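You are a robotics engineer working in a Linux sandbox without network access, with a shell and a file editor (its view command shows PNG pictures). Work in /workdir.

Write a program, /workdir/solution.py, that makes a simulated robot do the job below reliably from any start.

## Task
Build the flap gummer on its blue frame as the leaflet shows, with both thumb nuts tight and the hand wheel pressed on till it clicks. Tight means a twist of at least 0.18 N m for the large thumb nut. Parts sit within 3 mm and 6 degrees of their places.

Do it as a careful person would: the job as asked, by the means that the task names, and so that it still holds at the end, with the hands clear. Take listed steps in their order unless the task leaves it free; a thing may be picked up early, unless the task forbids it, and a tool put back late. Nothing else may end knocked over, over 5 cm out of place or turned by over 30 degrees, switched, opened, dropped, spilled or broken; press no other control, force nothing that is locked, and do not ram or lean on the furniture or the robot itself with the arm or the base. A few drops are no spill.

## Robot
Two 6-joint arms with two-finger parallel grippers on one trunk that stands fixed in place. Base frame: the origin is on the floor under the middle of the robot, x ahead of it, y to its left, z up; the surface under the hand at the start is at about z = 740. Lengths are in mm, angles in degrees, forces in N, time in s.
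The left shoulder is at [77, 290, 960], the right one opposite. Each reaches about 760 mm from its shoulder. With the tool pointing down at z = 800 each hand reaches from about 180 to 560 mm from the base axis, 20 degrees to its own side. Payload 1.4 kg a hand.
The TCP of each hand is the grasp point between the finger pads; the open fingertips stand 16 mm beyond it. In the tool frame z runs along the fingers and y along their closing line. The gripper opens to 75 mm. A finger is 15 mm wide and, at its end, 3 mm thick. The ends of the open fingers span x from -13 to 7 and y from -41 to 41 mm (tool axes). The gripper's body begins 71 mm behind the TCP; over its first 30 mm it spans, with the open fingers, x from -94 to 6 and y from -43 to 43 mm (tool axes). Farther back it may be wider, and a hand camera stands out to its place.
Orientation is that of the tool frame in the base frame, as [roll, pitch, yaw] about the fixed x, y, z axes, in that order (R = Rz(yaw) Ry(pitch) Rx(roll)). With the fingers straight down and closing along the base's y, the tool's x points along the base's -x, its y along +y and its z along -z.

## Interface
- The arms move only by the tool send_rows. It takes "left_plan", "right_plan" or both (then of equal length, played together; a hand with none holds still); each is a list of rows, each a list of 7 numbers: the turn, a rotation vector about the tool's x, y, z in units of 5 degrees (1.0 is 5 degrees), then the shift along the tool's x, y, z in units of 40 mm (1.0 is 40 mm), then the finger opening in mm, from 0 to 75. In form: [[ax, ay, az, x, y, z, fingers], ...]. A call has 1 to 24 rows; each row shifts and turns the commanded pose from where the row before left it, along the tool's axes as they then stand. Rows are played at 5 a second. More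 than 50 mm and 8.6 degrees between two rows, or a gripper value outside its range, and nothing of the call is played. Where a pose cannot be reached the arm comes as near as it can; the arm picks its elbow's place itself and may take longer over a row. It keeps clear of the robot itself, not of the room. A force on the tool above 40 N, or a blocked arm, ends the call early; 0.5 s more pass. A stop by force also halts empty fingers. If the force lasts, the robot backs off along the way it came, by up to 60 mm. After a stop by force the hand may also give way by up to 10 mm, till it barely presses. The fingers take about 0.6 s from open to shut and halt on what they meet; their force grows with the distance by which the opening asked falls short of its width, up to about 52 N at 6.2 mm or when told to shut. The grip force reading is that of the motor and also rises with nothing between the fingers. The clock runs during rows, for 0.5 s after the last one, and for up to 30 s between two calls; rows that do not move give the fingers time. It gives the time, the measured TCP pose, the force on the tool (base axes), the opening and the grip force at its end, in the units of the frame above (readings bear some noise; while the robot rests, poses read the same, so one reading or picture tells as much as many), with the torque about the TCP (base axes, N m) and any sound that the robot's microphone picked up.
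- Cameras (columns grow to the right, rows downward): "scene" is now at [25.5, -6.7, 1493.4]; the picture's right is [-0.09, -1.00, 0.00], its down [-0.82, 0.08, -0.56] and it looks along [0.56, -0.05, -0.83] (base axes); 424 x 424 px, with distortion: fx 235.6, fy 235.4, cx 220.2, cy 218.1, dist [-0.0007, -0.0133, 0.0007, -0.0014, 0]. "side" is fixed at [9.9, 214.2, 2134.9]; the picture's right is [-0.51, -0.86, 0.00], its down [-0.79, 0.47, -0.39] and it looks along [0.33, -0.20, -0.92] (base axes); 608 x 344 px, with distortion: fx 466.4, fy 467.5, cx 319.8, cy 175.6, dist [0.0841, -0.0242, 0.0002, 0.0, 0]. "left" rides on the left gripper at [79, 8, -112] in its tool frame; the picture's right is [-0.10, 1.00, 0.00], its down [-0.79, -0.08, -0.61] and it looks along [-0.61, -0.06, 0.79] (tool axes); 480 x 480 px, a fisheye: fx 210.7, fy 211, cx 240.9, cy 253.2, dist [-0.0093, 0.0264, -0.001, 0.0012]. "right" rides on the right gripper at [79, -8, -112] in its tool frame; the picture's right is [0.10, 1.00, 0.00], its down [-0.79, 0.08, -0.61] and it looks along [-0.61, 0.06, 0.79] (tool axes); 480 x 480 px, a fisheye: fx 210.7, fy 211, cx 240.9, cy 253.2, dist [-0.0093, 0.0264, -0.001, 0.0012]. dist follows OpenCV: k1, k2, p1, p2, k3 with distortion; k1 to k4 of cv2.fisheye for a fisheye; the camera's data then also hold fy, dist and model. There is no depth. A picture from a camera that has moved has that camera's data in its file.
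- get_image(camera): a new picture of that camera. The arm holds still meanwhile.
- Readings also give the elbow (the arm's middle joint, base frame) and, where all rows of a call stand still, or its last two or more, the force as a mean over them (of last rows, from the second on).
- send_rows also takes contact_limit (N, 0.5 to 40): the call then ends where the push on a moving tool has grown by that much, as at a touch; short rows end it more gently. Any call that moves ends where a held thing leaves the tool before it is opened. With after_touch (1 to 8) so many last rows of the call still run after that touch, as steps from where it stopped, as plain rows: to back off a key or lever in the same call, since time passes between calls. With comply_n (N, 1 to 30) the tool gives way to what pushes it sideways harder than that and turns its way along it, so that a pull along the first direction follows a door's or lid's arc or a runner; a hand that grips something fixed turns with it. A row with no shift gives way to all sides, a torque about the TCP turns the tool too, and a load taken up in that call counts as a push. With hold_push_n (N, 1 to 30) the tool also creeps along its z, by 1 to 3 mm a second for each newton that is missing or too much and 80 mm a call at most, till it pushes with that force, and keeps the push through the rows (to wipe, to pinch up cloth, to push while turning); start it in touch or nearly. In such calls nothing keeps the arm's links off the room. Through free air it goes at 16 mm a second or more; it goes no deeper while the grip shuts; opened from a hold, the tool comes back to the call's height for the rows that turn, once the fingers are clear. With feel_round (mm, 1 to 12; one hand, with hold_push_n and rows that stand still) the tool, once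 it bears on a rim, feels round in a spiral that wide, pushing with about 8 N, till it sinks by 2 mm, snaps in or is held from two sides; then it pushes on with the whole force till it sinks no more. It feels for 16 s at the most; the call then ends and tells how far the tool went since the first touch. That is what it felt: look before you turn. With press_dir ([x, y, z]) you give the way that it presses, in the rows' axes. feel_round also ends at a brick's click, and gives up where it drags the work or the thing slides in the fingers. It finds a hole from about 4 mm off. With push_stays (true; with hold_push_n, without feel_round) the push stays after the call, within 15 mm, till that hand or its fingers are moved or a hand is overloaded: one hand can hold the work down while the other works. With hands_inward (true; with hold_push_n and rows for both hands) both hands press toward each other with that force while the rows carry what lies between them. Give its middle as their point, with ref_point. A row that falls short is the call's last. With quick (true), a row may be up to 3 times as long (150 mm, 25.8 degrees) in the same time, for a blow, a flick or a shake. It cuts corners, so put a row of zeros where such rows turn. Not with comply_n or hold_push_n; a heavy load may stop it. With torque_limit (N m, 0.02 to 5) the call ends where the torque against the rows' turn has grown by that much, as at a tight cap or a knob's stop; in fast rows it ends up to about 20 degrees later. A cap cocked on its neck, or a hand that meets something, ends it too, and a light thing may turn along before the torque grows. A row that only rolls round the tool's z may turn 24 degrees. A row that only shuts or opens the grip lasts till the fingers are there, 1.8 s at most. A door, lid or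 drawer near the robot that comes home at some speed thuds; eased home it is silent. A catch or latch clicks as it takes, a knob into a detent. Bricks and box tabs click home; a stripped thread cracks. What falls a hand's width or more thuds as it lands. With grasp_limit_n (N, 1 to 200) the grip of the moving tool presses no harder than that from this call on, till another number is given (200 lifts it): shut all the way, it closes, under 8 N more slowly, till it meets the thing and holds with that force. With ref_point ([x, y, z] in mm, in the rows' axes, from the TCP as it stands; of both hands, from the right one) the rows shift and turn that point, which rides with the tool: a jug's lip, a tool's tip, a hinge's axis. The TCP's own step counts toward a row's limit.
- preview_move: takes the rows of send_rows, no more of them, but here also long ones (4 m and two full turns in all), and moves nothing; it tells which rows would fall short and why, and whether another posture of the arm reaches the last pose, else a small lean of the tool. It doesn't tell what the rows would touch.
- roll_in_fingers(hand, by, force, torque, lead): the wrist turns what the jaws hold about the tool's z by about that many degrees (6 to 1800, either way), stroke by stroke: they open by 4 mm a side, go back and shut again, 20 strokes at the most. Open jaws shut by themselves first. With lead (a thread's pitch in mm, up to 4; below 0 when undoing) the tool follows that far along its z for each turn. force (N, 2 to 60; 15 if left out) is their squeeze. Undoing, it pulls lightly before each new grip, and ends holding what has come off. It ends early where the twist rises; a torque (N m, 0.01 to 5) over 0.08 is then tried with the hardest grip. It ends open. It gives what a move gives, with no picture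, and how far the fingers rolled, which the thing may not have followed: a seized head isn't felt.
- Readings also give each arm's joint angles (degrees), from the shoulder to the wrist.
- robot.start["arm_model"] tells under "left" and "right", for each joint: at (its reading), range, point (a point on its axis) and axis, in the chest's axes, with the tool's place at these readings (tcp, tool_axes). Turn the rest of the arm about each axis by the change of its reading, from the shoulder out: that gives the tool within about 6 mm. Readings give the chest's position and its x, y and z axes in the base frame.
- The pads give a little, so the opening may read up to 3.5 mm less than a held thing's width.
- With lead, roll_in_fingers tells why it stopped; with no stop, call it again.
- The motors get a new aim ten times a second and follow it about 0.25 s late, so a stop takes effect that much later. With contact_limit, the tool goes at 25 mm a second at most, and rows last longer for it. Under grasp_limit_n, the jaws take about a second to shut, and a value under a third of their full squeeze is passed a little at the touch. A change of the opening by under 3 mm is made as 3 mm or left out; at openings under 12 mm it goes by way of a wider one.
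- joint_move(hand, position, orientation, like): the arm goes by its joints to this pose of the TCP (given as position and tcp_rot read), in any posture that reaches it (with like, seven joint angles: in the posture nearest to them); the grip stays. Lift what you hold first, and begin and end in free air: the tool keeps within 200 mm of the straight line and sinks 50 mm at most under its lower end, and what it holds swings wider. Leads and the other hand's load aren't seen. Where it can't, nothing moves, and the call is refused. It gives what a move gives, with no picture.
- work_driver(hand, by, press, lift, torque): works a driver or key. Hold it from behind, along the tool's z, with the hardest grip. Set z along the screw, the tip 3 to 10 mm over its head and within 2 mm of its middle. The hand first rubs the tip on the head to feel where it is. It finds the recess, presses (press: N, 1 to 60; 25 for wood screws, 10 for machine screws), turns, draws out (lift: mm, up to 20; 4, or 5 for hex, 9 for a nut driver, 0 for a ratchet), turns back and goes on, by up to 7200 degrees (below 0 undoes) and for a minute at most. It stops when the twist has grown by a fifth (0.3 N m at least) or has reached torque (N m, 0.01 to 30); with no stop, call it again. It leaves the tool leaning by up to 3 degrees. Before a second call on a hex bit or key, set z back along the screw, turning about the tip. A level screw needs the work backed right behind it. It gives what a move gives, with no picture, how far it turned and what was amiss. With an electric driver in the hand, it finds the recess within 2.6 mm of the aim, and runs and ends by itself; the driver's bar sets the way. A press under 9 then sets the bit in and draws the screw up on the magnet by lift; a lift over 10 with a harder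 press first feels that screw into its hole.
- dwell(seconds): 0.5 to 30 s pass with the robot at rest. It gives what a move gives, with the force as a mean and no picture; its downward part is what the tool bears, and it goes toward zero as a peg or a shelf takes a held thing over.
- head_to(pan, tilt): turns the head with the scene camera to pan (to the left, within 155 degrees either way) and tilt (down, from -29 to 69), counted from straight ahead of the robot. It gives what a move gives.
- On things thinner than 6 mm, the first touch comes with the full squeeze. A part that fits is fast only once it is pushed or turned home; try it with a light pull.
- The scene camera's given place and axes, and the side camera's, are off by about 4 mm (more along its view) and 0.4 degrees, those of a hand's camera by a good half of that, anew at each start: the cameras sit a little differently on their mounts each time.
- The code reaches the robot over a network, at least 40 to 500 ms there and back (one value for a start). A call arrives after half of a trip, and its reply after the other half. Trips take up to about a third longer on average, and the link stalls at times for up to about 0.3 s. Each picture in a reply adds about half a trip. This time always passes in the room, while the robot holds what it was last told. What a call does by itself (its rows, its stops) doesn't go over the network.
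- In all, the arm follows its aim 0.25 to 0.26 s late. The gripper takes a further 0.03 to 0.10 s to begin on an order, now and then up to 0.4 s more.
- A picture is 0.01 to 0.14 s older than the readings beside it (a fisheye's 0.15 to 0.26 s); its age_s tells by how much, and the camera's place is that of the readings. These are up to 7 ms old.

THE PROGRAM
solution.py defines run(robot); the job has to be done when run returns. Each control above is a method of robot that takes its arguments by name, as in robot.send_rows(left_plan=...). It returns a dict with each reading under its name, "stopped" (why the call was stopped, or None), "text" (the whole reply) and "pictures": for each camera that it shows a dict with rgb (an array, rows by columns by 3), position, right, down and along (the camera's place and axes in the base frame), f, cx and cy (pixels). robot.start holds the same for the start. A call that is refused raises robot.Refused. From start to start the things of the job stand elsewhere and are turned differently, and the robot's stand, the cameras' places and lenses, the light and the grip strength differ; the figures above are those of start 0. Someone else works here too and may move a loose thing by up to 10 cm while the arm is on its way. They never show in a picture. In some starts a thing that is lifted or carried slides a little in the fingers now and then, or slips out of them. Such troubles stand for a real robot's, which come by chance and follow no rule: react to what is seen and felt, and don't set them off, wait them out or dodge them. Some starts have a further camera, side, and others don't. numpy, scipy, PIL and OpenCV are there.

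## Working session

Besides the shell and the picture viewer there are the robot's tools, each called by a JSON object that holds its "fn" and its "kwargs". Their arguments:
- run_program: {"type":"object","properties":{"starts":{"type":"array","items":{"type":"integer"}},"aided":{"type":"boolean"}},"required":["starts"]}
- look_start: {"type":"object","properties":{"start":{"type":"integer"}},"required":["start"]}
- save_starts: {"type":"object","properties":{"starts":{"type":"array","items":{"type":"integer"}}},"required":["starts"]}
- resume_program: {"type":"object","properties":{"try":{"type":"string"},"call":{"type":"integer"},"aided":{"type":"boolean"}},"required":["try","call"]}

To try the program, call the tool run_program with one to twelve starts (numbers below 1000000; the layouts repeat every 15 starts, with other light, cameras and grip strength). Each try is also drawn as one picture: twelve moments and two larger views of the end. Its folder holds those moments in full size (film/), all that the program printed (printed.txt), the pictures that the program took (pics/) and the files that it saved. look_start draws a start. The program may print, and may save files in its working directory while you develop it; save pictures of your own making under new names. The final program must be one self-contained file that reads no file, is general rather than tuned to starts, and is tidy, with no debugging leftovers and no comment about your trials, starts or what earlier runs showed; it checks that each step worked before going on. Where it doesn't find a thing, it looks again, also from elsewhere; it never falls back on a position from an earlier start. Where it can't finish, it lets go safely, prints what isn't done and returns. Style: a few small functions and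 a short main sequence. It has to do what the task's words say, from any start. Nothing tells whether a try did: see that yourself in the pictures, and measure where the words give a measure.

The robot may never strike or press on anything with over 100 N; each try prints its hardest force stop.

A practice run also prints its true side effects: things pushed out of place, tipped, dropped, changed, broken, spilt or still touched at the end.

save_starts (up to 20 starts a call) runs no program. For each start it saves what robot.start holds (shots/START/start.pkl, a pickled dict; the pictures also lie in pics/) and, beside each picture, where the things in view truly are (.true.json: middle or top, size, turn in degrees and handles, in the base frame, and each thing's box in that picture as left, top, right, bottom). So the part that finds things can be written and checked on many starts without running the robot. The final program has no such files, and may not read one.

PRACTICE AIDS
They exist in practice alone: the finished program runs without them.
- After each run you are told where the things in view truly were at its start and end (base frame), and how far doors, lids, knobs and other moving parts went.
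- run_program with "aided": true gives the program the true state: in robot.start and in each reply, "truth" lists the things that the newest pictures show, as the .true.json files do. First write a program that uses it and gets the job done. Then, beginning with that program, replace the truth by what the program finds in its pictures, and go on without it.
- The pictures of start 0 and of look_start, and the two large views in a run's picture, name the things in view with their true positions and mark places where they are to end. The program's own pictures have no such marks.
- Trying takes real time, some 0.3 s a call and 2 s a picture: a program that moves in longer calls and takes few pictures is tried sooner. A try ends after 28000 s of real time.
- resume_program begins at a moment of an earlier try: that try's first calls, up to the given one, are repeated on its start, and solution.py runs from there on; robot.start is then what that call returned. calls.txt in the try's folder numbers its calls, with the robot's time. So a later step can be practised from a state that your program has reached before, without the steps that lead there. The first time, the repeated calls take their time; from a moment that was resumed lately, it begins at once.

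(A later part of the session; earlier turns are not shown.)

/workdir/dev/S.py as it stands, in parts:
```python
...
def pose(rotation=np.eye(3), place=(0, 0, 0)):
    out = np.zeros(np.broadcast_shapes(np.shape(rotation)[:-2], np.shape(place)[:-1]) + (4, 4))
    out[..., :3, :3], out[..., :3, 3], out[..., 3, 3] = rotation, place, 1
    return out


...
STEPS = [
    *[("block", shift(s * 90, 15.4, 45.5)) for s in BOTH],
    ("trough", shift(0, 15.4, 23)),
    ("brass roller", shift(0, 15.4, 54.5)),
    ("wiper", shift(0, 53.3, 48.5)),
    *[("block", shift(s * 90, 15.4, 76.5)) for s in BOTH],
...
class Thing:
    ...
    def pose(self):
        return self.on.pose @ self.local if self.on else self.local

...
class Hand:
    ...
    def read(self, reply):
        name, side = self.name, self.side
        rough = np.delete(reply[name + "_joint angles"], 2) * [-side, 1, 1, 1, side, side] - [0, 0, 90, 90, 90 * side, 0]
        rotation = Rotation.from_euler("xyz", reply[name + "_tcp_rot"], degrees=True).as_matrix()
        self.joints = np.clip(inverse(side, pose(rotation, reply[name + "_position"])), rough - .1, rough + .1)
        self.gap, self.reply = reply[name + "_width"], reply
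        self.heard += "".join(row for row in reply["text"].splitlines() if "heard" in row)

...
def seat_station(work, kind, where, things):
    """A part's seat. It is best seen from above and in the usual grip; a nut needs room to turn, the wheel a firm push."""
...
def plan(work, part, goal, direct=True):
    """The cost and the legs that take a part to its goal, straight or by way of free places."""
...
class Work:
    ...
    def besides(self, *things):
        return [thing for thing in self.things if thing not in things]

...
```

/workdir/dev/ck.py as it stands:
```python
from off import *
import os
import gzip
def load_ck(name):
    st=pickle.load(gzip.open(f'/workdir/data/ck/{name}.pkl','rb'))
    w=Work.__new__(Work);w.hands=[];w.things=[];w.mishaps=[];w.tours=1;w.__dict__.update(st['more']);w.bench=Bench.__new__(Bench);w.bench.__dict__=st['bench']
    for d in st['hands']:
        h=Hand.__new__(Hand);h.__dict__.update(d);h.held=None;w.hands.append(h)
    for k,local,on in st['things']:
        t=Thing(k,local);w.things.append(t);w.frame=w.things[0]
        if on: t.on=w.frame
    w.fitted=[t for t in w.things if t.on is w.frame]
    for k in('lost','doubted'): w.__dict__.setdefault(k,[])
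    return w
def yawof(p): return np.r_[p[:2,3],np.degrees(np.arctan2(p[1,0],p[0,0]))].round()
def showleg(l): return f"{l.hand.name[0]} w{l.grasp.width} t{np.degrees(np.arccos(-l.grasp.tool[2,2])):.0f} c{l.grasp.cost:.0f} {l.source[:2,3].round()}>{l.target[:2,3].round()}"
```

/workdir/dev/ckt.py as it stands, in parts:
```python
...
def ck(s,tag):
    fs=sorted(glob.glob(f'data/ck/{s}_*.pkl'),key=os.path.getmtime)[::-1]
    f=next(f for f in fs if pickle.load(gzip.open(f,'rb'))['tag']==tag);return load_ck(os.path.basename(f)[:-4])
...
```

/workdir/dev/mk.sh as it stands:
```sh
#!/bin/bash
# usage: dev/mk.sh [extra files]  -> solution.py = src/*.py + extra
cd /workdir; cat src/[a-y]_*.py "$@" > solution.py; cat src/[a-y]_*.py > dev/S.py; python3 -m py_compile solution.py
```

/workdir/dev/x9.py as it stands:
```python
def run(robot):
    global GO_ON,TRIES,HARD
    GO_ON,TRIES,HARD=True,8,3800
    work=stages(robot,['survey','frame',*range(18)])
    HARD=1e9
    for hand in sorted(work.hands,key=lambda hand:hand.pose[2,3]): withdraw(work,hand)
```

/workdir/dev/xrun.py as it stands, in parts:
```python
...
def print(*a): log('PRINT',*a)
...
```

```bash
cd /workdir; cat src/f_planning.py
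```

```text
# ---------------------------------------------------------------- planning

Grasp = collections.namedtuple("Grasp", "tool width length cost")
Leg = collections.namedtuple("Leg", "hand grasp opening source target")
PAD = shift(2, 0, -9)


def clearance(points, things):
    """How far each set of points keeps from the things and the robot's mount, which count as solid down to the bench."""
    gaps = np.full(points.shape[:-1], 25.0)
    for thing in [*things, Thing("mount", on_bench(0, 0, 0))]:
        shape, where, corners = thing.shape, thing.pose, thing.corners
        near = ((points > corners.min(0) - [25, 25, 200]) & (points < corners.max(0) + 25)).all(-1)
        if near.any():
            underside = shape.normals @ where[2, :3] < -.3
            gaps[near] = np.minimum(gaps[near], shape.distance(carry(inv(where), points[near]), 1e3 * underside))
    return gaps.min(-1, initial=25)


@functools.lru_cache
def grasps(kind):
    """The ways to hold a part: the tool's pose in the part's axes, and how far from their pads the fingers still
    flank it. Those at 45 degrees also suit a fallen part."""
    found, tip, size = [], finger(1, 0)[0].corners, SHAPES[kind].high
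    flips = (0, 180) if KINDS[kind].period == 360 else (0,)
    tilts = (*range(-50, 51, 10), -45, 45, 53, 56, 59, *{"block": (-135, 135), "nut": (-127, 143)}.get(kind, ()))
    for axis, width, height, lowest, reach, across in KINDS[kind].grips:
        half = size[int(axis == "x")]
        for flip, tilt in itertools.product(flips, tilts):
            offs = {-reach: 5, reach: 5, 0: 0} | ({3 - half: 12} if tilt >= 50 and "roller" not in kind else {})
            for off, cost in offs.items():
                tool = pose(about("y", -tilt) @ DOWN, (off, across, height)) @ PAD
                x, _, z = carry(tool, tip).T
                beyond = max(0, (x * np.sign(tilt)).max() - half + .5) * np.sign(tilt) * (tilt % 90 == 45)
                raised = max(0, lowest - z.min()) if abs(tilt) < 90 else min(0, size[2] - .5 - z.max())
                tool = shift(-beyond, 0, raised) @ tool
                x, _, z = carry(tool, finger_points(0)).T
                length = np.abs(x[z < size[2] + 2].clip(-half, half) - off).max()
                if length < half or not across:
                    tool = pose(about("z", flip + 90 * (axis == "x"))) @ tool
                    found.append(Grasp(tool, width, length, cost + across / 10))
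    return found


def strain(hand, tools, rise):
    """How awkward it is for an arm to take these poses and to rise straight up from them."""
    tilts = np.degrees(np.arccos(-tools[..., 2, 2].clip(-1, 1)))
    costs, able = np.full(tilts.shape, np.inf), tilts < 62
    margins = np.minimum(hand.margin(tools[able]), hand.margin(shift(z=rise) @ tools[able]))
    stretch = np.maximum(-46 - hand.joints_for(tools[able])[..., 2], 0)
    costs[able] = np.where(margins > 1.5, 8 * np.exp(-np.abs(margins) / 8) + stretch / 2, np.inf)
    return costs + (tilts / 40) ** 2


def yielding(hand, tool, force):
    """How far the command has to lead the tool for it to exert a force, as a cost; too long a lead stops the arm."""
    joints = hand.joints_for(tool)
    led = joints + hand.give(joints, tool[:3, 3], force)
    lead = norm((hand.tool_at(led) - tool)[:3, 3])
    return lead / 15 if lead < 120 and (led > LOWEST).all() and (led < HIGHEST).all() else np.inf


def crowding(bench, hand, tool, gap, things, least):
    """How near the hand comes to the things, to the bench and to what is unknown on it at this pose, as a cost."""
    hull = hand.hull(hand.joints_for(tool), gap)
    heights, reach = hull[:, 2] - BENCH, norm(hull - tool[:3, 3])
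    corners = carry(inv(tool), np.vstack([np.zeros(3), *(thing.corners for thing in things)]))
    room = min(clearance(hull[reach < 170], things), clearance(hull[reach >= 170], things) - 10,
               gripper(round(gap)).distance(corners).min(), np.where(reach < 60, 10 * heights + 20, heights - 1).min())
    unknown = heights[bench.at(bench.top, hull) > bench.at(bench.bare, hull)]
    return 5 * np.exp(-room / 3) + min(sum(unknown < 55), 8) + min(sum(unknown < 125) / 3, 5) if room > least else np.inf


def unlucky(work, tools):
    """A cost for poses like those of earlier mishaps."""
    alikes = [(np.abs((tools - tool)[..., :2, :]) < [.3, .3, .3, 40]).all((-1, -2)) for tool in work.mishaps]
    return 4 * sum(alikes, np.zeros(tools.shape[:-2]))


class Station:
    """Places at which a part may rest, with what it costs to have each hand and grasp there. The fingers open by
    play on each side. A part that really lies askew to a place is turned into it as they shut."""

    def __init__(self, work, kind, places, things, rise=30, play=8, least=2, really=None):
        self.hands, self.bench, self.grasps, self.things, self.least = work.hands, work.bench, grasps(kind), things, least
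        self.poses = np.reshape(places, (-1, 1, 4, 4)) @ symmetries(kind)
        self.tools = self.poses[:, :, None] @ np.array([grasp.tool for grasp in self.grasps])
        widths, lengths = np.transpose([(grasp.width, grasp.length) for grasp in self.grasps])
        extra, pads = np.where((np.abs(self.tools[..., 2, 1]) > .15) & (kind in SMALL), np.inf, 0), self.tools @ inv(PAD)
        if really is not None:
            back = (really @ inv(places))[:, None, None]
            askew, off = np.arccos(back[..., 0, 0].clip(-1, 1)), norm((back @ pads - pads)[..., :2, 3])
            widths = widths / np.cos(askew) + 2 * lengths * np.tan(askew) + 2 * off
            extra += np.where((widths < 68) & (off < 8), 25 * askew + off, np.inf)
        self.openings = np.broadcast_to(np.minimum(widths + 2 * play, 75), self.tools.shape[:3])
        self.costs = np.array([strain(hand, self.tools, rise) for hand in self.hands]) + extra + unlucky(work, self.tools)
        self.checked = np.zeros(self.costs.shape, bool)

    def best(self):
        """The cost for each place and each pair of hand and grasp."""
        return np.hstack(self.costs.min(2))

    def check(self, place, pair):
        """Gives the part's best pose for this pair, the opening, and the cost with the crowding included."""
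        side, grasp = divmod(pair, len(self.grasps))
        at = side, place, self.costs[side, place, :, grasp].argmin(), grasp
        if not self.checked[at] and np.isfinite(self.costs[at]):
            self.checked[at] = True
            self.costs[at] += crowding(self.bench, self.hands[side], self.tools[at[1:]], self.openings[at[1:]], self.things, self.least)
        return self.poses[at[1:3]], self.openings[at[1:]], self.costs[at]


def route(*stations):
    """The cheapest way of a part through these stations, as its cost and its legs."""
    hands, ways, best = stations[0].hands, stations[0].grasps, (np.inf, [])
    price = np.tile([grasp.cost for grasp in ways], len(hands)) + 8
    for _ in range(800):
        totals, choices = np.zeros(1), []
        for here, there in zip(stations, stations[1:]):
            holding = totals[:, None] + here.best() + price
            arriving = holding.min(0) + there.best()
            totals = arriving.min(1)
            choices.insert(0, (here, there, holding.argmin(0), arriving.argmin(1)))
        if totals.min() >= best[0] - .2:
            break
        place, legs, cost = totals.argmin(), [], 0
        for here, there, origins, pairs in choices:
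            pair, (side, grasp) = pairs[place], divmod(pairs[place], len(ways))
            (target, _, a), (source, opening, b) = there.check(place, pair), here.check(origins[pair], pair)
            place, cost = origins[pair], cost + price[pair] + a + b
            legs.insert(0, Leg(hands[side], ways[grasp], opening, source, target))
        best = (cost, legs) if cost < best[0] else best
    return best


def start_station(work, part):
    """Where a part lies, also as turned about its middle or, if it is long, about an end."""
    yaws = [] if "roller" in part.kind or not KINDS[part.kind].period else [-15, 15, -30, 30, -42, 42]
    pivots = carry(part.pose, [(x, 0, 0) for x in (0, -75, 75) if abs(x) < part.shape.high[0]])
    places = [pose(about("z", yaw), pivot) @ shift(*-pivot) @ part.pose for yaw in yaws for pivot in pivots]
    return Station(work, part.kind, np.array([part.pose, *places]), work.besides(part), really=part.pose)


def seat_station(work, kind, where, things):
    """A part's seat. It is best seen from above and in the usual grip; a nut needs room to turn, the wheel a firm push."""
    rise = max(KINDS[kind].gates, default=0) + 12 + BENCH - where[2, 3]
    station = Station(work, kind, where, things, max(rise, 25), 3, -2)
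    if kind == "nut":
        arcs = np.cumprod([np.roll(station.costs < 9, i, 2) for i in range(14)], 0).sum(0) + .01
        station.costs += 20 / arcs + 200 / arcs.max((2, 3), keepdims=True) - 220 / 14
    sight = station.tools[..., :3, :3] @ (inv(PAD) - work.hands[0].mount)[:3, 3]
    slant = norm(sight[..., :2]) / np.maximum(-sight[..., 2], 1)
    station.costs += 8 * np.clip(slant - .7, 0, 3) if kind in SMALL else 3 * np.clip(slant - 1.5, 0, 3) * (kind != "wheel")
    station.costs += [0 if grasp.width == KINDS[kind].grips[0].width else 10 if kind in SMALL else np.inf for grasp in station.grasps]
    for at in np.argwhere(np.isfinite(station.costs)) if kind == "wheel" else ():
        station.costs[tuple(at)] += yielding(work.hands[at[0]], station.tools[tuple(at[1:])], -28 * where[:3, 2])
    return station


def free_places(work, part, ways):
    """Poses in which a part may be set down on the free bench in these stances."""
    bench, shape, period, places = work.bench, part.shape, KINDS[part.kind].period, []
    room = bench.room([*work.reserved, *(thing.corners for thing in work.besides(part))])
    reach = np.min([norm(bench.places - hand.shoulder[:2]) for hand in work.hands], 0)
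    merit = np.where(room > 20 + shape.high[:2].min(), np.minimum(room - shape.radius, 45) - np.abs(reach - 390) / 6, -np.inf)
    while len(places) < 36 and merit.max() > -150:
        places.append(bench.places.reshape(-1, 2)[merit.argmax()])
        merit[norm(bench.places - places[-1]) < 50] = -np.inf
    poses = [on_bench(*place, yaw) @ shift(z=-carry(way, shape.corners)[:, 2].min()) @ way
             for place in places for way in ways for yaw in range(0, period or 1 + 330 * (abs(way[2, 2]) < .5), 30)]
    return [where for where in poses if bench.at(room, carry(where, shape.points[::5])).min() > 20] or [on_bench(2000, 0, 0)]


def free_station(work, part, ways):
    return Station(work, part.kind, free_places(work, part, ways), work.besides(part))


def plan(work, part, goal, direct=True):
    """The cost and the legs that take a part to its goal, straight or by way of free places."""
    source = start_station(work, part)
    routes = [route(source, goal) if direct else (np.inf, [])]
    if routes[0][0] > 21 and "roller" not in part.kind:
        upright = free_station(work, part, stances(part.kind)[:1])
        first = free_station(work, part, stances(part.kind)[1:3]) if part.pose[2, 2] < -.5 else upright
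        routes += [route(source, first, goal)]
        routes += [route(source, first, second, goal) for second in {first, upright} if routes[1][0] > 36]
    return min(routes, key=lambda item: item[0])
```

```bash
cd /workdir; cat /tmp/t4.py; cat dev/ckt.py; ls data/ck | grep -E '^(68|69)' | head -50; ls data/ck | head; cat src/k_main.py
```

```text
import sys,re
from ckt import *
import S
old={};exec(open('/tmp/S_old.py').read(),old)
new=S.crowding
for s in map(int,sys.argv[1:]):
    w=ck(s,0);res=[]
    for p in w.loose:
        if 'roller' in p.kind: continue
        seat=dict(STEPS)[p.kind];r=[]
        for f in (old['crowding'],new):
            S.crowding=f
            c,legs=plan(w,p,seat_station(w,p.kind,w.frame.pose@seat,[w.frame]));sc=route(*[start_station(w,p)]*2)[0]
            fussy=reach_of(w,p)>600 and p.kind in ("cap","nut","trough","table")
            r.append((c,len(legs),sc>(30 if fussy else 70),showleg(legs[0]) if legs else ''))
        if abs(r[0][0]-r[1][0])>2 or r[0][2]!=r[1][2]: res.append(f'{p.kind} {r[0][0]:.0f}/{r[0][1]}{"D" if r[0][2] else ""}>{r[1][0]:.0f}/{r[1][1]}{"D" if r[1][2] else ""}')
    print(s,'; '.join(res),flush=True)
from ck import *
def ck(s,tag):
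    fs=sorted(glob.glob(f'data/ck/{s}_*.pkl'),key=os.path.getmtime)[::-1]
    f=next(f for f in fs if pickle.load(gzip.open(f,'rb'))['tag']==tag);return load_ck(os.path.basename(f)[:-4])
def tilt(g):
    z=g.tool[:3,2]; return round(np.degrees(np.arctan2(z[0],-z[2])))
def why(hand,tool,gap,things):
    hull = hand.hull(hand.joints_for(tool), gap);heights, reach = hull[:, 2] - BENCH, norm(hull - tool[:3, 3]);out=[]
    for t in things:
        a=clearance(hull[reach<170],[t]);b=clearance(hull[reach>=170],[t])-10;c=gripper(round(gap)).distance(carry(inv(tool),t.corners)).min()
        if min(a,b,c)<3:
            k=np.argmin(clearance(hull[:,None],[t])-10*(reach>=170));out.append((t.kind,round(float(a),1),round(float(b),1),round(float(c),1),carry(inv(tool),hull[k])[0].round().tolist()))
    return out,round(float(np.where(reach < 60, 10 * heights + 20, heights - 1).min()),1)
68_1022.5.pkl
68_1100.5.pkl
68_1146.5.pkl
68_1194.8.pkl
68_1530.1.pkl
68_172.1.pkl
68_1911.2.pkl
68_1984.4.pkl
68_2037.4.pkl
68_2144.9.pkl
68_2202.8.pkl
68_342.4.pkl
68_394.8.pkl
68_443.4.pkl
68_519.2.pkl
68_575.4.pkl
68_637.6.pkl
68_675.5.pkl
68_759.7.pkl
68_813.8.pkl
69_1052.8.pkl
69_1096.2.pkl
69_1157.4.pkl
69_1328.5.pkl
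69_1373.1.pkl
69_1418.8.pkl
69_1467.2.pkl
69_1473.3.pkl
69_1535.6.pkl
69_1626.9.pkl
69_1628.9.pkl
69_1676.6.pkl
69_1678.4.pkl
69_1724.3.pkl
69_1724.5.pkl
69_1778.0.pkl
69_1843.3.pkl
69_1849.0.pkl
69_188.5.pkl
69_190.9.pkl
69_191.6.pkl
69_1926.1.pkl
69_1960.5.pkl
69_2002.7.pkl
69_2047.7.pkl
69_2057.5.pkl
69_2104.1.pkl
69_2143.1.pkl
69_2340.4.pkl
69_2371.9.pkl
16_158.1.pkl
16_205.8.pkl
16_425.6.pkl
17_177.4.pkl
17_229.7.pkl
17_307.2.pkl
17_359.5.pkl
17_479.5.pkl
17_569.8.pkl
18_270.6.pkl


# ---------------------------------------------------------------- the job

TRIES = 14


def recover(work, part, trouble, leg=None):
    """After a mishap: puts a part that is still held back where it came from, or else looks for it."""
    print(f"Trying again, since {trouble}.")
    hand, place = work.mishap(), part.place
    if hand.held and hand.gripping:
        with contextlib.suppress(Trouble):
            hand.move(shift(z=max(0, BENCH + 150 - part.corners[:, 2].min())) @ hand.pose, .5, False)
            return set_down(work, hand, resting_place(work, hand, leg.source @ leg.grasp.tool), True)
    work.forget(part)
    work.doubted.append((part.kind, place))
    release(hand)
    search(work, part.kind, place)


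def take_along(work, part, legs):
    """Takes a part along the first of its legs, to a free place or to its seat; tells whether it got there."""
    leg = legs[0]
    seat = inv(work.frame.pose) @ leg.target
    try:
        if not pick(work, part, leg):
            return False
        if len(legs) > 1:
            set_down(work, leg.hand, leg.target)
        else:
            {"nut": screw_on, "wheel": press_on}.get(part.kind, mount)(work, leg.hand, seat)
            work.fitted.append(part)
        return True
    except (Trouble, ValueError, leg.hand.robot.Refused) as trouble:
        recover(work, part, trouble, leg)
        return False


def set_aside(work, part, site):
    """Moves a part to a free place from which it is easily mounted once the frame stands at this site."""
    for _ in range(3):
        legs = plan(work, part, seat_station(work, part.kind, site @ dict(STEPS)[part.kind], []), False)[1]
        if not legs or take_along(work, part, legs) or part not in work.things:
            return


def advance(work, kind, seat, attempt):
    """Brings the handiest part of a kind one move nearer to its seat; tells whether it is mounted."""
    plans = [(*plan(work, part, seat_station(work, kind, work.frame.pose @ seat, work.besides(part))), part)
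             for part in work.loose if part.kind == kind]
    if not plans:
        return take_stock(work, kind)
    _, legs, part = min(plans, key=lambda item: item[0])
    fussy = reach_of(work, part) > 600 and kind in ("cap", "nut", "trough", "table") and attempt < 3
    if "roller" not in kind and route(*[start_station(work, part)] * 2)[0] > (30 if fussy else 70):
        try:
            return draw_nearer(work, part)
        except Trouble as trouble:
            return recover(work, part, trouble)
    if not legs:
        clear_way(work, [work.frame.pose])
        return take_stock(work, kind)
    return take_along(work, part, legs) and len(legs) == 1


def deliver(work, kind, seat):
    for attempt in range(TRIES):
        with contextlib.suppress(Trouble, ValueError):
            if advance(work, kind, seat, attempt):
                return
    raise Unfinished(f"the {kind} could not be fitted")


def withdraw(work, hand):
    """Opens a hand and takes it out of the way."""
    with contextlib.suppress(Trouble):
        if hand.opening == 0:
            release(hand)
        hand.opening = 75
        park(work, hand)


def run(robot):
    work, steps = Work(robot), list(STEPS)
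    try:
        take_stock(work, "brass roller")
        bring_frame(work)
        while steps:
            deliver(work, *steps[0])
            del steps[0]
    except (Trouble, Unfinished, ValueError, robot.Refused) as reason:
        print(f"Stopping, since {reason}. Not fitted: {', '.join(kind for kind, _ in steps)}.")
    for hand in sorted(work.hands, key=lambda hand: hand.pose[2, 3]):
        withdraw(work, hand)
```

```bash
cd /workdir; cat src/g_handling.py
```

```text
# ---------------------------------------------------------------- handling parts

class Work:
    """The robot's hands and what is known about the bench."""

    def __init__(self, robot):
        self.hands, self.frame = [Hand(robot, "left"), Hand(robot, "right")], Thing("frame", on_bench(0, 0, 0))
        self.things, self.bench, self.tours = [self.frame], None, 0
        self.fitted, self.reserved, self.mishaps, self.lost, self.doubted = [], [], [], [], []

    @property
    def loose(self):
        return [thing for thing in self.besides(self.frame) if thing.kind in KINDS and not thing.on]

    def besides(self, *things):
        return [thing for thing in self.things if thing not in things]

    def forget(self, *parts):
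        """Strikes out parts whose places are in doubt; they will be sought there first."""
        self.things = self.besides(*parts)
        self.lost += [(part.kind, part.place) for part in parts]

    def mishap(self):
        """Notes the pose of the hand that is at work as one to avoid, and gives that hand."""
        hand = min(self.hands, key=lambda hand: hand.pose[2, 3])
        self.mishaps.append(hand.pose)
        hand.lead = np.zeros(6)
        return hand

    def trust(self, part):
        """Less than 1 where such a part was thought to lie before, and could not be taken."""
        return max(.5, .75 ** sum(kind == part.kind and norm(place - part.place) < 30 for kind, place in self.doubted))

    def in_frame(self, part):
        return (inv(self.frame.pose) @ part.pose)[:3, 3]


def lifted(tool, height):
    return shift(z=height - tool[2, 3]) @ tool


def park(work, hand):
    joints = np.array([60 * hand.side, -25, 15, -10, 0, 0.0])
    if np.abs(hand.joints - joints).max() > 8:
        cross(work, hand, hand.tool_at(joints))


def travel(work, hand, goal):
    """Takes a hand up, over everything and down to a pose, once the other hand is out of the way."""
    park(work, work.hands[hand.side > 0])
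    cross(work, hand, goal)


def cross(work, hand, goal):
    start, load = hand.pose, carry(hand.held.local, hand.held.shape.points[::9]) if hand.held else np.zeros((1, 3))
    for height in max(start[2, 3], goal[2, 3]) + np.arange(0, 260, 20):
        over = np.linspace(*(hand.nearest(lifted(tool, height)) for tool in (start, goal)), 24)
        points = np.hstack([hand.hull(over, max(hand.gap, hand.opening)), carry(hand.tool_at(over), load)])
        low, inner = points[points[..., 2] < BENCH + 150], hand.tool_at(over)[:, :2, 3]
        midway = (norm(low[:, :2] - inner[0]) > 130) & (norm(low[:, :2] - inner[-1]) > 130)
        if (clearance(points, work.besides(hand.held)).min() > 18 and points[..., 2].min() > BENCH + 50
                and not (work.bench and work.bench.at(work.bench.strange, low[midway]).any())):
            break
    hand.glide([*hand.way(start, lifted(start, height)), *over, *hand.way(lifted(goal, height), goal)])
    hand.jump(hand.aim)


def track(work, view, thing, spread, reach=0, guess=None):
    """Fits a thing in a view near where it is thought to be."""
    rigid = [part for part in work.fitted if part.kind in RIGID and thing is work.frame]
    shape, others = assembly(*rigid) if rigid else thing.shape, work.besides(thing, *rigid)
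    guess, start = thing.pose if guess is None else guess, thing.pose
    spread = np.where(["roller" not in thing.kind, 1, KINDS[thing.kind].period, 1, 1, 1], spread, .01)
    try:
        if reach:
            guess = start = slide(view, shape, guess, reach, others)[0]
        return refine(view, shape, guess, spread, others, start=start)
    except Trouble:
        return Fit(view, guess, 0, None)


def see_frame(work, view, reach=0):
    frame = work.frame
    guess, fits = levelled("frame", frame.pose), []
    for wider, yaw in ((reach, 0), (10, 0), (25, 0), *[(25 + yaw, s * yaw) for yaw in (5, 11, 17) for s in BOTH]):
        fits.append(track(work, view, frame, [1, 1, 3, 5, 5, 4], wider, guess @ pose(about("z", yaw))))
        if fits[-1].share > .38:
            break
    fit = max(fits, key=lambda fit: fit.share)
    if fit.share < .27:
        raise Trouble("the frame is not where it was")
    frame.put(fit.pose)


def see_held(work, view):
    """Measures how the held part lies in the fingers, which leave it free only along their pads. It is taken to have
    slipped only if that explains the picture much better. Of the wheel and of the small parts a picture tells neither
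    the tilt nor the distance."""
    hand, part = view.hand, view.hand.held
    closing, start, fits = np.abs(part.local[1, :3]), part.local, []
    free = np.where([part.kind == "wheel", False, part.kind in SMALL], .04, 1)
    tilting = .2 if part.kind == "wiper" else .7 + .5 * free.min()
    spread = np.r_[np.where(closing > .7, tilting, .7), free * np.where(closing > .7, .4, [3, 3, 1.5])]
    slips = [(0, 0, 0), (0, -5, 0), (0, 5, 0), (0, 0, 5), *[(s * tilt, 0, 0) for tilt in (6, 12, 19) for s in BOTH]]
    for tilt, along, down in slips[:None if free.min() == 1 else 4]:
        slid = free * (along * np.cross(closing, UP) - down * UP)
        part.local = inv(PAD) @ pose(about("y", tilt)) @ PAD @ start @ shift(*slid)
        fits.append(track(work, view, part, spread, guess=None if fits else hand.pose @ part.anchor))
        if fits[0].share > .55:
            break
    fit, part.local = max(fits, key=lambda fit: fit.share * (1.3 if fit is fits[0] else 1)), start
    if fit.share < .25:
        raise Trouble(f"the {part.kind} is not in the fingers as it was")
    part.put(fit.pose, hand, fit is not fits[0])


def see_lying(work, hand, part, reach):
    """Measures where a part lies, and which way round."""
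    view, flips = hand.look(), (0, 180) if KINDS[part.kind].period == 360 and reach > 9 else (0,)
    spread = in_axes(part.pose, [1, 1, 6, reach / 2 + 1, reach / 2 + 1, 2.5])
    fit = max((track(work, view, part, spread, reach, pose(about("z", flip) @ part.pose[:3, :3], part.place)) for flip in flips),
              key=lambda fit: fit.share)
    share = fit.share * min(1, .15 + bench_around(view, Thing(part.kind, fit.pose), work.besides(part)))
    if share < (.35 if norm((fit.pose - part.pose)[:2, 3]) < 25 else .45):
        raise Trouble(f"the {part.kind} is not where it was")
    part.put(fit.pose)


def along_sight(part, eye, rise):
    """Shifts a part till it lies that much higher, mostly along the line of sight, where a picture tells least."""
    ray = unit(part.place - eye)
    way = 25 * ray[2] * ray + UP
    part.put(shift(*way * rise / way[2]) @ part.pose, part.on)


def widest(work, part, tool, least, most):
    """The widest opening between these two that keeps the fingers well off all but the part."""
    gaps, others = range(int(min(most, 75)), int(least), -4), work.besides(part)
    return next((gap for gap in gaps if clearance(carry(tool, finger_points(gap)), others) > 6), min(least, 75))


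def shut_on(hand, part, width):
    hand.grip(0, KINDS[part.kind].squeeze)
    if abs(hand.gap - width + 1.5) > 4 or not hand.gripping:
        raise Trouble(f"the fingers did not get the {part.kind}")
    hand.held = part


def close_in(hand, part, goal):
    """Brings the open fingers around a part. Where they reach down to the bench, its level corrects the part's place."""
    def height(tool):
        return carry(tool, finger_points(round(hand.opening)))[:, 2].min() - part.corners[:, 2].min()

    bottom = carry(levelled(part.kind, part.pose), part.shape.corners)[:, 2].min()
    eye, touch = hand.eye, height(goal()) < 1.5 and bottom < BENCH + 2
    for _ in range(3):
        hand.move(shift(z=6 * touch) @ goal(), .3)
        hand.settle(goal(), goal()[:3, 3], np.array([2, 2, 2, 1.5, 1.5, 1.2]), touch, 3)
        if touch:
            hand.dip(hand.pose[:3, 3], height(hand.pose) + 8)
            if height(hand.pose) > 9:
                raise Trouble(f"the fingers do not get down beside the {part.kind}")
            along_sight(part, eye, height(hand.pose) - 2.2)
        if norm((hand.pose - goal())[:3, 3]) < 4:
            return


def pick(work, part, leg):
    """Takes a part up, unless it turns out to lie so differently that a new plan is due."""
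    hand, grasp, expected = leg.hand, leg.grasp, part.pose
    approach = inv(part.pose) @ leg.source @ grasp.tool

    def goal():
        return pose((levelled(part.kind, part.pose) @ approach)[:3, :3], (part.pose @ approach)[:3, 3])

    hand.opening = 75
    travel(work, hand, shift(z=75) @ goal())
    see_lying(work, hand, part, 20)
    off = difference(expected, part.pose)
    if norm(off[:3]) > 12 or norm(off[3:]) > 15 or hand.margin(goal()) < .5:
        part.put(levelled(part.kind, part.pose))
        return False
    hand.opening = widest(work, part, goal(), leg.opening, min(grasp.width + 36, grasp.width * 3.6))
    try:
        hand.move(shift(z=part.corners[:, 2].max() + 22 - goal()[2, 3]) @ goal(), .6)
        see_lying(work, hand, part, 0)
    except Trouble:
        hand.move(shift(z=75) @ goal())
        see_lying(work, hand, part, 0)
    close_in(hand, part, goal)
    off = difference(hand.pose, goal()) * [0, 1, 0, 1, 0, 1]
    shut_on(hand, part, grasp.width)
    part.put(hand.pose @ nudge(off) @ inv(grasp.tool), hand)
    hand.move(shift(z=35) @ hand.pose, .6)
    return True


def reach_of(work, part):
    return min(norm((hand.shoulder - part.place)[:2]) for hand in work.hands)


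def sliding_way(work, part, wish, distance):
    """The direction in which to slide a part, and where to press it, from its middle: into free room, partly along
    its length, and mostly so if it is narrow enough to topple."""
    sizes, ways = np.ptp(part.shape.corners, axis=0), about("z", np.arange(0, 360, 5))[:, :, 0]
    axis = part.pose[:3, sizes.argmax()] * [1, 1, 0] * (sizes.max() > 50 and KINDS[part.kind].period > 0)
    room = work.bench.room([thing.corners for thing in work.besides(part) if thing.kind != "rest" or part.kind != "table"])
    free = sum(work.bench.at(room, carry(part.pose, part.shape.points) + far * ways[:, None]).min(1).clip(0, 12)
               for far in (.4 * distance, distance))
    way = ways[(ways @ wish + np.abs(ways @ axis) * (3.5 if sizes[2] > sizes[:2].min() else 1) + free / 12).argmax()]
    return way, axis * np.sign(axis @ way) * sizes.max() / 4


def draw_nearer(work, part):
    """Presses the shut fingertips on a part that cannot be gripped where it lies, or on the trough's floor, and
    slides it away; the table, right off its rest."""
    hand = min(work.hands, key=lambda hand: norm(hand.shoulder - part.place))
    inward = unit((hand.shoulder - part.place) * [1, 1, 0])
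    distance = 140 if part.corners[:, 2].min() > BENCH + 7 else 60
    way, handle = sliding_way(work, part, inward * (1 if reach_of(work, part) > 600 else .2), distance)
    swing = np.degrees(np.arctan2(-inward[1], -inward[0]))

    def tools(turns):
        spot = np.r_[(part.corners.mean(0) + handle)[:2], part.corners[:, 2].max() + 2]
        return pose(turns, spot - (part.kind == "trough") * (21 * UP + 8 * inward)) @ shift(z=-16)

    turns = np.array([about("z", swing) @ about("y", -tilt) @ about("z", spin) @ DOWN
                      for tilt in range(0, 62, 3) for spin in range(-110, 111, 10)])
    costs = strain(hand, tools(turns), 30) + 20 * turns[:, 2, 2]
    costs = [cost + crowding(work.bench, hand, tool, 0, work.besides(part), 1) if np.isfinite(cost) else cost
             for cost, tool in zip(costs, tools(turns))]
    if not np.isfinite(min(costs)):
        raise Trouble(f"the {part.kind} is out of reach")
    hand.opening, turned = 75, turns[np.argmin(costs)]
    travel(work, hand, shift(z=80) @ tools(turned))
    see_lying(work, hand, part, 20)
    hand.grip(0)
    lower(hand, shift(z=6) @ tools(turned))
    tip = (hand.pose @ shift(z=16))[:3, 3]
    hand.dip(tip, 14)
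    part.put(part.pose, hand)
    hand.lead = hand.give(hand.joints, tip, 2 * way - 4 * UP)
    for stage in line(hand.pose, shift(*way * distance) @ hand.pose, 20):
        hand.move(lifted(stage, hand.pose[2, 3]), .15, False)
    part.put(levelled(part.kind, part.pose))
    release(hand)
    hand.grip(75)
    see_lying(work, hand, part, 30)


def holding(hand, where):
    """The tool's pose that brings the held part to where."""
    return where @ inv(hand.held.local)


def release(hand, away=50 * UP, opening=None):
    """Stops pushing, opens the fingers, but not so far that they wedge themselves in, and takes them away."""
    hand.lead, hand.held, shut = np.zeros(6), None, hand.gap
    hand.grip(hand.opening, hand.squeeze)
    hand.grip(opening or min(75, shut + 20))
    if hand.gap < hand.opening - 1:
        hand.grip((shut + hand.gap) / 2)
    hand.move(shift(*away) @ hand.pose, .5, False)


def let_go(work, hand, on=None, away=40 * UP):
    part = hand.held
    part.put(part.pose, on)
    release(hand, away, widest(work, part, hand.pose, hand.gap + (5 if "roller" in part.kind else 8), hand.gap + 22))


def lower(hand, goal, free=True):
    """Goes to a pose in short stages, each of which makes up for the error of the one before."""
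    for stage in line(hand.pose, goal, 24):
        hand.move(stage, .3, free)


def suits(work, hand, where):
    """Whether the held part can be brought to a pose, the way it now lies in the fingers."""
    tool, others = holding(hand, where), work.besides(hand.held)
    return hand.margin(tool) > -2 and np.isfinite(crowding(work.bench, hand, tool, hand.gap, others, -6))


def resting_place(work, hand, source):
    """Where to set the held part down again: where the tool took it, if that still suits, or at a free place."""
    part = hand.held
    where = levelled(part.kind, source @ part.local)
    if "roller" in part.kind or suits(work, hand, where):
        return where
    places = np.vstack([place @ symmetries(part.kind) for place in free_places(work, part, [pose(where[:3, :3])])])
    costs = strain(hand, holding(hand, places), 30)
    return next((places[i] for i in np.argsort(costs)[:40] if suits(work, hand, places[i])), where)


def set_down(work, hand, where, anyhow=False):
    """Sets the held part on the bench, unless it meets something well above it."""
    part = hand.held
    travel(work, hand, holding(hand, shift(z=30) @ where))
    with contextlib.suppress(Trouble):
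        see_held(work, hand.look())
    lower(hand, holding(hand, shift(z=8) @ where))
    hand.move(holding(hand, shift(z=-7) @ where), .2, False)
    if part.place[2] > where[2, 3] + 14 and not anyhow:
        work.bench.bare = work.bench.bare > work.bench.covered([part.corners], 30)
        raise Trouble(f"something is in the way of the {part.kind}")
    let_go(work, hand)
    part.put(levelled(part.kind, part.pose))


def line_up(work, hand, where, dip):
    """Brings the held part to a pose in the frame's axes, by what the camera sees of both."""
    turns = min(1.5, 45 / hand.held.shape.radius)
    for _ in range(2):
        view, before = hand.look(), hand.joints
        see_held(work, view)
        see_frame(work, view)
        goal = work.frame.pose @ where
        hand.settle(holding(hand, goal), goal[:3, 3], np.array([1.2, 1.2, turns, .6, .6, .6]), dip)
        if np.abs(hand.joints - before).max() < .7:
            break


def enter(work, hand, seat, gate, depth=5):
    """Lines the held part up over the mouth of a fit and lowers it in. If it catches, a large part is rubbed to
    and fro; then the likeliest place that is left is tried. The camera errs most along its line of sight."""
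    part, mouth, missed = hand.held, shift(z=gate - seat[2, 3]) @ seat, []
    offs, inside = np.mgrid[-4:4.1:.25, -4:4.1:.25, 0:1].reshape(3, -1).T, max(gate - depth, seat[2, 3] + 4)
    for _ in range(12 if part.kind in SMALL else 4):
        lower(hand, holding(hand, work.frame.pose @ shift(z=8) @ mouth))
        sight = unit((part.place - hand.eye) @ work.frame.pose[:3, :3] * [1, 1, 0])
        odds = (1 + (offs @ sight / 2) ** 2 + (offs @ np.cross(UP, sight) / 1.3) ** 2) ** -1.5
        for miss in missed:
            odds *= 1 - .6 * np.exp(-(norm(offs - miss) / 1.5) ** 2)
        aim = shift(*offs[odds.argmax()]) @ mouth
        line_up(work, hand, aim, True)
        hand.dip(part.place, work.in_frame(part)[2] - gate + 13)
        for push in (0, 2.5, -2.5):
            if part.kind not in SMALL and work.in_frame(part)[2] > inside:
                hand.lead = hand.give(hand.joints, part.place, push * work.frame.pose[:3, 1])
                hand.move(holding(hand, work.frame.pose @ shift(z=-13) @ aim), .2, False)
                hand.lead = np.zeros(6)
        if work.in_frame(part)[2] < inside:
            return
        if part.kind in SMALL and 2 - depth < (high := work.in_frame(part)[2] - gate) < 6.5:
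            along_sight(part, hand.eye, -high)
        missed += [offs[odds.argmax()], (work.in_frame(part) - mouth[:3, 3]) * [1, 1, 0]]
    raise Trouble(f"the {part.kind} does not go in")


def arrive(work, hand, where):
    """Brings the held part to a pose in the frame's axes, from afar."""
    travel(work, hand, holding(hand, work.frame.pose @ where))
    view = hand.look()
    see_held(work, view)
    see_frame(work, view, 12)


def sink(work, hand, seat):
    """Lowers the held part along its guides. One that jams is held loosely, so that it can right itself."""
    part, level, kind = hand.held, seat[2, 3], KINDS[hand.held.kind]
    for squeeze in (kind.squeeze, 7 + 3 * kind.weight):
        hand.squeeze = squeeze
        lower(hand, holding(hand, work.frame.pose @ shift(z=-5) @ seat), False)
        if work.in_frame(part)[2] < level + 2.5:
            return True
    if work.in_frame(part)[2] > level + max(5, .6 * (kind.gates[-1] - level)):
        hand.squeeze = kind.squeeze
        raise Trouble(f"the {part.kind} sticks on its way down")
    return False


def see_mounted(work, view, part, seat, heights):
    """Looks for a part at these heights over its seat. Gives by how much it is turned and shifted, if it shows."""
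    with contextlib.suppress(Trouble):
        see_frame(work, view)
    fits, tilts = [], np.where([KINDS[part.kind].period == 0, part.kind in SMALL], .3, 2)
    for height in heights:
        part.put(work.frame.pose @ shift(z=height) @ seat, work.frame)
        fits.append(track(work, view, part, [*tilts, 2, 1.2, 1.2, 2]))
    fit = max(fits, key=lambda fit: fit.share + (fit is fits[0]) * (.2 if fit.share > .5 else .1))
    part.put(work.frame.pose @ seat, work.frame)
    return np.r_[difference(part.pose, fit.pose)[:3], (fit.pose - part.pose)[:3, 3]] if fit.share > .22 else None


@contextlib.contextmanager
def may_slip(hand):
    """Passes over a trouble in which the held part has left the fingers; it may well have dropped into place."""
    try:
        yield
    except Trouble:
        if hand.gripping:
            raise


def mount(work, hand, seat):
    """Lowers the held part to its seat and lets go of it; if it does not sit well, takes it again and starts over.
    The table comes in from the front, under the caps."""
    part, frame, width = hand.held, work.frame, hand.gap + 1
    gates, level, local = KINDS[part.kind].gates, seat[2, 3], part.local
    mouth = shift(0, -16 * (part.kind == "table"), gates[0] - level) @ seat
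    arrive(work, hand, shift(z=30) @ mouth)
    if not suits(work, hand, frame.pose @ seat):
        raise Trouble(f"the {part.kind} has slid too far in the fingers")
    if part.kind == "table":
        lower(hand, holding(hand, frame.pose @ shift(z=8) @ mouth))
    for last in (False, False, False, True):
        sunk = False
        with may_slip(hand):
            for gate in gates:
                enter(work, hand, seat, gate)
            local, sunk = part.local, sink(work, hand, seat)
        let_go(work, hand, frame, (gates[0] + 15 - level) * UP)
        off = see_mounted(work, hand.look(), part, seat, (0, 6, 12, 20, 30))
        if off is None and not sunk:
            break
        if off is None or norm(off[:3]) < 4 and norm(off[3:] * [1, 1, .7 if part.kind in SMALL else 1]) < 5.5 or sunk and last:
            return
        try:
            lower(hand, frame.pose @ shift(z=max(0, off[5])) @ seat @ inv(local))
            shut_on(hand, part, width)
        except Trouble:
            release(hand)
            if see_mounted(work, hand.look(), part, seat, [0]) is None:
                break
            return
        part.put(hand.pose @ local, hand)
    raise Trouble(f"the {part.kind} does not sit at its place")
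```

```bash
cd /workdir; cat > /tmp/t5.py <<'E'
from ckt import *
import S
old={};exec(open('/tmp/S_old.py').read(),old)
new=S.crowding
for s,tag,kind,idx in ((68,9,'buffer',10),(68,8,'cap',9),(69,16,'fence',17),(69,17,'fence',17),(68,9,'cap',9)):
    try: w=ck(s,tag)
    except Exception as e: print(s,tag,'no',repr(e)); continue
    seat=STEPS[idx][1]
    for p in w.loose:
        if p.kind!=kind: continue
        for name,f in (('old',old['crowding']),('new',new)):
            S.crowding=f
            c,legs=plan(w,p,seat_station(w,p.kind,w.frame.pose@seat,w.besides(p)))
            print(s,tag,kind,name,round(c,1),[(l.hand.side,l.target[:2,3].round().tolist()) for l in legs],flush=True)
E
./py /tmp/t5.py; cat dev/xrun.py
```

```text
68 9 buffer old 15.0 [(-1, [414.0, 94.0])]
68 9 buffer new 15.0 [(-1, [414.0, 94.0])]
68 9 buffer old 14.8 [(-1, [414.0, 94.0])]
68 9 buffer new 14.8 [(-1, [414.0, 94.0])]
68 8 cap old 19.4 [(-1, [423.0, -86.0])]
68 8 cap new 21.0 [(-1, [304.0, -604.0]), (-1, [423.0, -86.0])]
68 8 cap old 19.3 [(-1, [423.0, -86.0])]
68 8 cap new 19.3 [(-1, [423.0, -86.0])]
69 16 fence old 24.7 [(1, [92.0, 720.0]), (1, [360.0, 337.0])]
69 16 fence new 24.9 [(1, [88.0, 668.0]), (1, [360.0, 337.0])]
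69 16 fence old 13.4 [(1, [360.0, 337.0])]
69 16 fence new 13.4 [(1, [360.0, 337.0])]
69 17 fence old 24.7 [(1, [92.0, 720.0]), (1, [360.0, 340.0])]
69 17 fence new 24.9 [(1, [88.0, 668.0]), (1, [360.0, 340.0])]
68 9 cap old 19.2 [(-1, [419.0, -87.0])]
68 9 cap new 20.8 [(-1, [304.0, -604.0]), (-1, [419.0, -87.0])]


# ======== development wrapper: logging, checkpoints, resume
import pickle,os,time,glob,sys,traceback
np.set_printoptions(precision=1,suppress=True,linewidth=200)
START=int(os.getcwd().split('start')[-1].split('_')[0])
class Proxy:
    def __init__(s,robot): s.r,s.start,s.Refused,s.n,s.t=robot,robot.start,robot.Refused,0,robot.start['time']
    def __getattr__(s,name):
        def call(**k):
            if s.t>HARD: raise SystemError('time limit')
            try: r=getattr(s.r,name)(**k)
            except s.Refused as e: log('   REFUSED',name,e);s.n+=1;raise
            s.n+=1;s.t=r.get('time',s.t)
            extra=[l for l in r['text'].split('\n') if not l.startswith(('time','left_','right_','chest','head','right joints','left joints','left camera','right camera','stops so far')) and name!='get_image']
            if extra: log('   !',name,' | '.join(extra)[:400])
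            if r.get('truth') and name=='get_image': s.truth=r['truth']
            dump(('call',s.n,name,{a:b for a,b in k.items()},{a:b for a,b in r.items() if a not in('pictures','truth','text')}))
            return r
        return call
LOG=open('log.txt','w');DUMP=open('dump.pkl','wb');PX=None;GO_ON=False;HARD=3300
def log(*a): _print(f'[{PX.n:4d} {PX.t:6.1f}]',*a,file=LOG,flush=True)
_print=print
def print(*a): log('PRINT',*a)
def dump(x): pickle.dump(x,DUMP);DUMP.flush()
def logged(name,show=lambda r,*a,**k:''):
    f=globals()[name]
    def g(*a,**k):
        t0=time.process_time()
        try: r=f(*a,**k)
        except Trouble as e: log(name,'TROUBLE',e);raise
        t0=time.process_time()-t0
        log(name,show(r,*a,**k),f'cpu{t0:.0f}' if t0>5 else '');return r
    globals()[name]=g
NM={'gummer frame':'frame','bearing block':'block','brass gumming roller':'brass roller','red pressure roller':'red roller','paste trough':'trough','wiper bar':'wiper','feed table':'table','guide fence':'fence','cap plate':'cap','rubber buffer':'buffer','large thumb nut':'nut','hand wheel':'wheel'}
def true_rel(kind,where):
    T=getattr(PX,'truth',None)
    if not isinstance(T,list): return ''
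    F=[t for t in T if NM.get(t['name'])=='frame'];c=[t for t in T if NM.get(t['name'])==kind and norm(t['centre']-where[:3,3])<50]
    if not F or not c: return ''
    t=min(c,key=lambda t:norm(t['centre']-where[:3,3]));p=carry(inv(on_bench(*F[0]['centre'][:2],F[0]['yaw'])@shift(0,-.85)),t['centre'])[0]
    return f"TRUE {p[:2]} foot {t['foot_top_z'][0]-740:.0f} tilt {t['tilt']}"
_track=track
def track(work,view,thing,spread,reach=0,guess=None):
    before=thing.pose;f=_track(work,view,thing,spread,reach,guess);h=view.hand
    rel=inv(work.frame.pose)@f.pose
    log('   fit',thing.kind,'%.2f'%f.share,'moved',difference(before,f.pose),('in frame',np.r_[rotvec(alike(thing.kind,rel,np.eye(4))),rel[:3,3]]) if thing.on else 'z %.1f'%(f.pose[2,3]-740),true_rel(thing.kind,f.pose) if thing.on else '')
    dump(('fit',PX.n,h.name,view.joints,h.gap,h.offsets,h.mount,thing.kind,before,f.pose,f.share,np.array(spread),[(t.kind,t.pose) for t in work.besides(thing)]));return f
_look=Hand.look
def look(h):
    v=_look(h);dump(('look',PX.n,h.name,v.joints,h.gap,h.offsets,h.mount));return v
Hand.look=look
_settle=Hand.settle
def settle(h,goal,place,spread,dip=False,tries=6):
    n=PX.n;_settle(h,goal,place,spread,dip,tries);here=carry(h.pose@inv(goal),place)[0];e=np.r_[rotvec(goal@inv(h.pose)),place-here]
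    if dip: J=h.slopes(h.joints,here)[1];e=e-J*e[5]/J[5]
    log('   settle',PX.n-n,'calls, left',e)
Hand.settle=settle
_dip=Hand.dip
def dip(h,place,depth):
    z=h.pose[2,3];_dip(h,place,depth);log('   dip %.1f went %.1f'%(depth,z-h.pose[2,3]),'F',h.reply[h.name+'_force'])
Hand.dip=dip
_grip=Hand.grip
def grip(h,o,s=FIRM): _grip(h,o,s);log('   grip %.0f/%.0f'%(o,s),'->',h.gap,h.reply[h.name+'_grip_force'],'z %.1f'%(h.pose[2,3]-740),'F',h.reply[h.name+'_force'])
Hand.grip=grip
_glide=Hand.glide
def glide(h,path,*a):
    _glide(h,path,*a)
    if h.lead.any(): log('   push lead',h.lead,'short',path[-1]-h.joints,'off',difference(h.tool_at(path[-1]),h.pose),'gap',h.gap,'F',h.reply[h.name+'_force'],h.reply[h.name+'_wrist_torque']) if not(h.held and h.held.kind=='wheel') else log('   rub',W.in_frame(h.held),'F',h.reply[h.name+'_force']@W.frame.pose[:3,:3])
Hand.glide=glide
def yawof(p): return np.r_[p[:2,3],np.degrees(np.arctan2(p[1,0],p[0,0]))].round()
def showleg(l): return f"{l.hand.name[0]} w{l.grasp.width} t{np.degrees(np.arccos(-l.grasp.tool[2,2])):.0f} c{l.grasp.cost:.0f} {l.source[:2,3].round()}>{l.target[:2,3].round()} q{l.hand.joints_for(l.target@l.grasp.tool).round()}"
logged('plan',lambda r,w,p,*a:f'{p.kind} {r[0]:.1f} '+' || '.join(map(showleg,r[1])))
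logged('lower',lambda r,h,g,*a:f'off {difference(g,h.pose)}')
logged('choose_tow',lambda r,w:f'{yawof(r.path[0])} > {yawof(r.path[-1])} n {len(r.strokes)} cost {r.cost:.0f} way {[p.kind for p in in_the_way(w,r.path)]}')
_pull=pull
def pull(w,pin,path):
    h,t=tow_hold(w,pin,path) or (None,None)
    if h: log('PULL',h.name,'pin',pin[:3,3],'by',((path[-1]-path[0])@pin)[:2,3],'z',t[:3,2]*57,'y',t[:3,1]*57,'q',h.joints_for(t))
    _pull(w,pin,path);log('PULLED',yawof(path[0]),'want',yawof(path[-1]),'got',yawof(w.frame.pose),'pin off',((w.frame.pose-path[-1])@pin)[:2,3])
_along=along_sight
def along_sight(part,eye,rise): log('   along sight %.1f'%rise);_along(part,eye,rise)
_twist=twist
def twist(h,tools):
    r=_twist(h,tools);log('   twist %.2f'%r,'arc',5*len(tools)-5,'short',h.joints_for(tools[-1])-h.joints,'T',[round(x,2) for x in h.reply[h.name+'_wrist_torque']],'gap',h.gap,h.reply[h.name+'_grip_force']);return r
logged('identify',lambda r,t,k,p,*a:f'{k} {p[:2].round()} {r[0]:.2f}')
def things_(r,w,*a):
    dump(('world',PX.n,[(t.kind,t.pose,t.on is w.frame) for t in w.things],w.bench.__dict__,[(h.offsets,h.mount) for h in w.hands]))
    return f'{len(w.things)} missing {[k for k in KINDS if missing(w.things,k)]} offsets {w.hands[0].offsets} {w.hands[1].offsets}'
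logged('survey',things_);logged('search',things_)
for n_ in('set_down','mount','enter','drag','take_pin','recover','press_on','screw_on','draw_nearer','feel_height','turn_down'): logged(n_)
for n_ in('see_mounted','pick','sink','thread','tighten','push_home'): logged(n_,lambda r,*a:r)
def checkpoint(work,tag):
    r=[h.robot for h in work.hands]
    state=dict(hands=[{k:v for k,v in h.__dict__.items() if k not in('held','reply','robot')} for h in work.hands],tag=tag,n=PX.n,bench=work.bench and work.bench.__dict__,
               things=[(t.kind,t.local,None if t.on is None else 'frame' if t.on is work.frame else t.on.name) for t in work.things],
               more={k:v for k,v in work.__dict__.items() if k not in('hands','things','frame','bench','fitted')})
    import gzip;pickle.dump(state,gzip.open(f'/workdir/data/ck/{START}_{PX.t:.1f}.pkl','wb',1));log('CHECKPOINT',tag)
def restore(robot):
    import gzip;st=pickle.load(gzip.open(max((f for f in glob.glob(f'/workdir/data/ck/{START}_*.pkl') if -.1<PX.t-float(f.split('_')[-1][:-4])<.9),key=os.path.getmtime),'rb'))
    w=Work.__new__(Work);w.hands=[];w.things=[];w.mishaps=[];w.lost=[];w.doubted=[];w.tours=1;w.__dict__.update(st['more']);PX.n=st['n'];w.bench=Bench.__new__(Bench);w.bench.__dict__=st['bench']
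    for d in st['hands']:
        h=Hand.__new__(Hand);h.__dict__.update(d);h.robot=robot;h.held=None;h.reply=robot.start;w.hands.append(h)
    for k,local,on in st['things']:
        t=Thing(k,local);w.things.append(t);w.frame=w.things[0]
        if on: t.on=w.frame if on=='frame' else w.hands[on=='right']
        if on and on!='frame': t.on.held=t
    w.fitted=[t for t in w.things if t.on is w.frame]
    return w,st['tag']
def begin(robot):
    global PX
    PX=Proxy(robot)
    if PX.t>0: return restore(PX)
    return Work(PX),None
def stages(robot,steps,limit=1e9):
    """steps: list of 'survey','frame' or indices of STEPS"""
    global W
    work,tag=begin(robot);W=work;todo=steps[steps.index(tag):] if tag is not None else steps
    try:
        for step in todo:
            if PX.t>limit: break
            if step!='survey': checkpoint(work,step)
            if step=='survey': take_stock(work,'brass roller')
            elif step=='frame': bring_frame(work)
            elif callable(globals().get(step)): globals()[step](work)
            else:
                try: deliver(work,*STEPS[step])
                except (Trouble,Unfinished) as e:
                    if not GO_ON: raise
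                    log('GAVE UP',step,e);_print('GAVE UP',step,e)
        else: checkpoint(work,'end');log('ALL DONE')
    except Exception as e: log('END',traceback.format_exc()[-600:] if not isinstance(e,(Trouble,Unfinished)) else e);_print('END',repr(e)[:200])
    return work
```

```bash
cd /workdir; dev/mk.sh dev/xrun.py dev/x9.py; cp -r src src_027; df -h /workdir /tmp | tail -2; free -m
```

```text
/dev/vda        252G  8.3G   73G  11% /
/dev/vda        252G  8.3G   73G  11% /
               total        used        free      shared  buff/cache   available
Mem:            3984         431        3172          13         646        3553
Swap:              0           0           0
```

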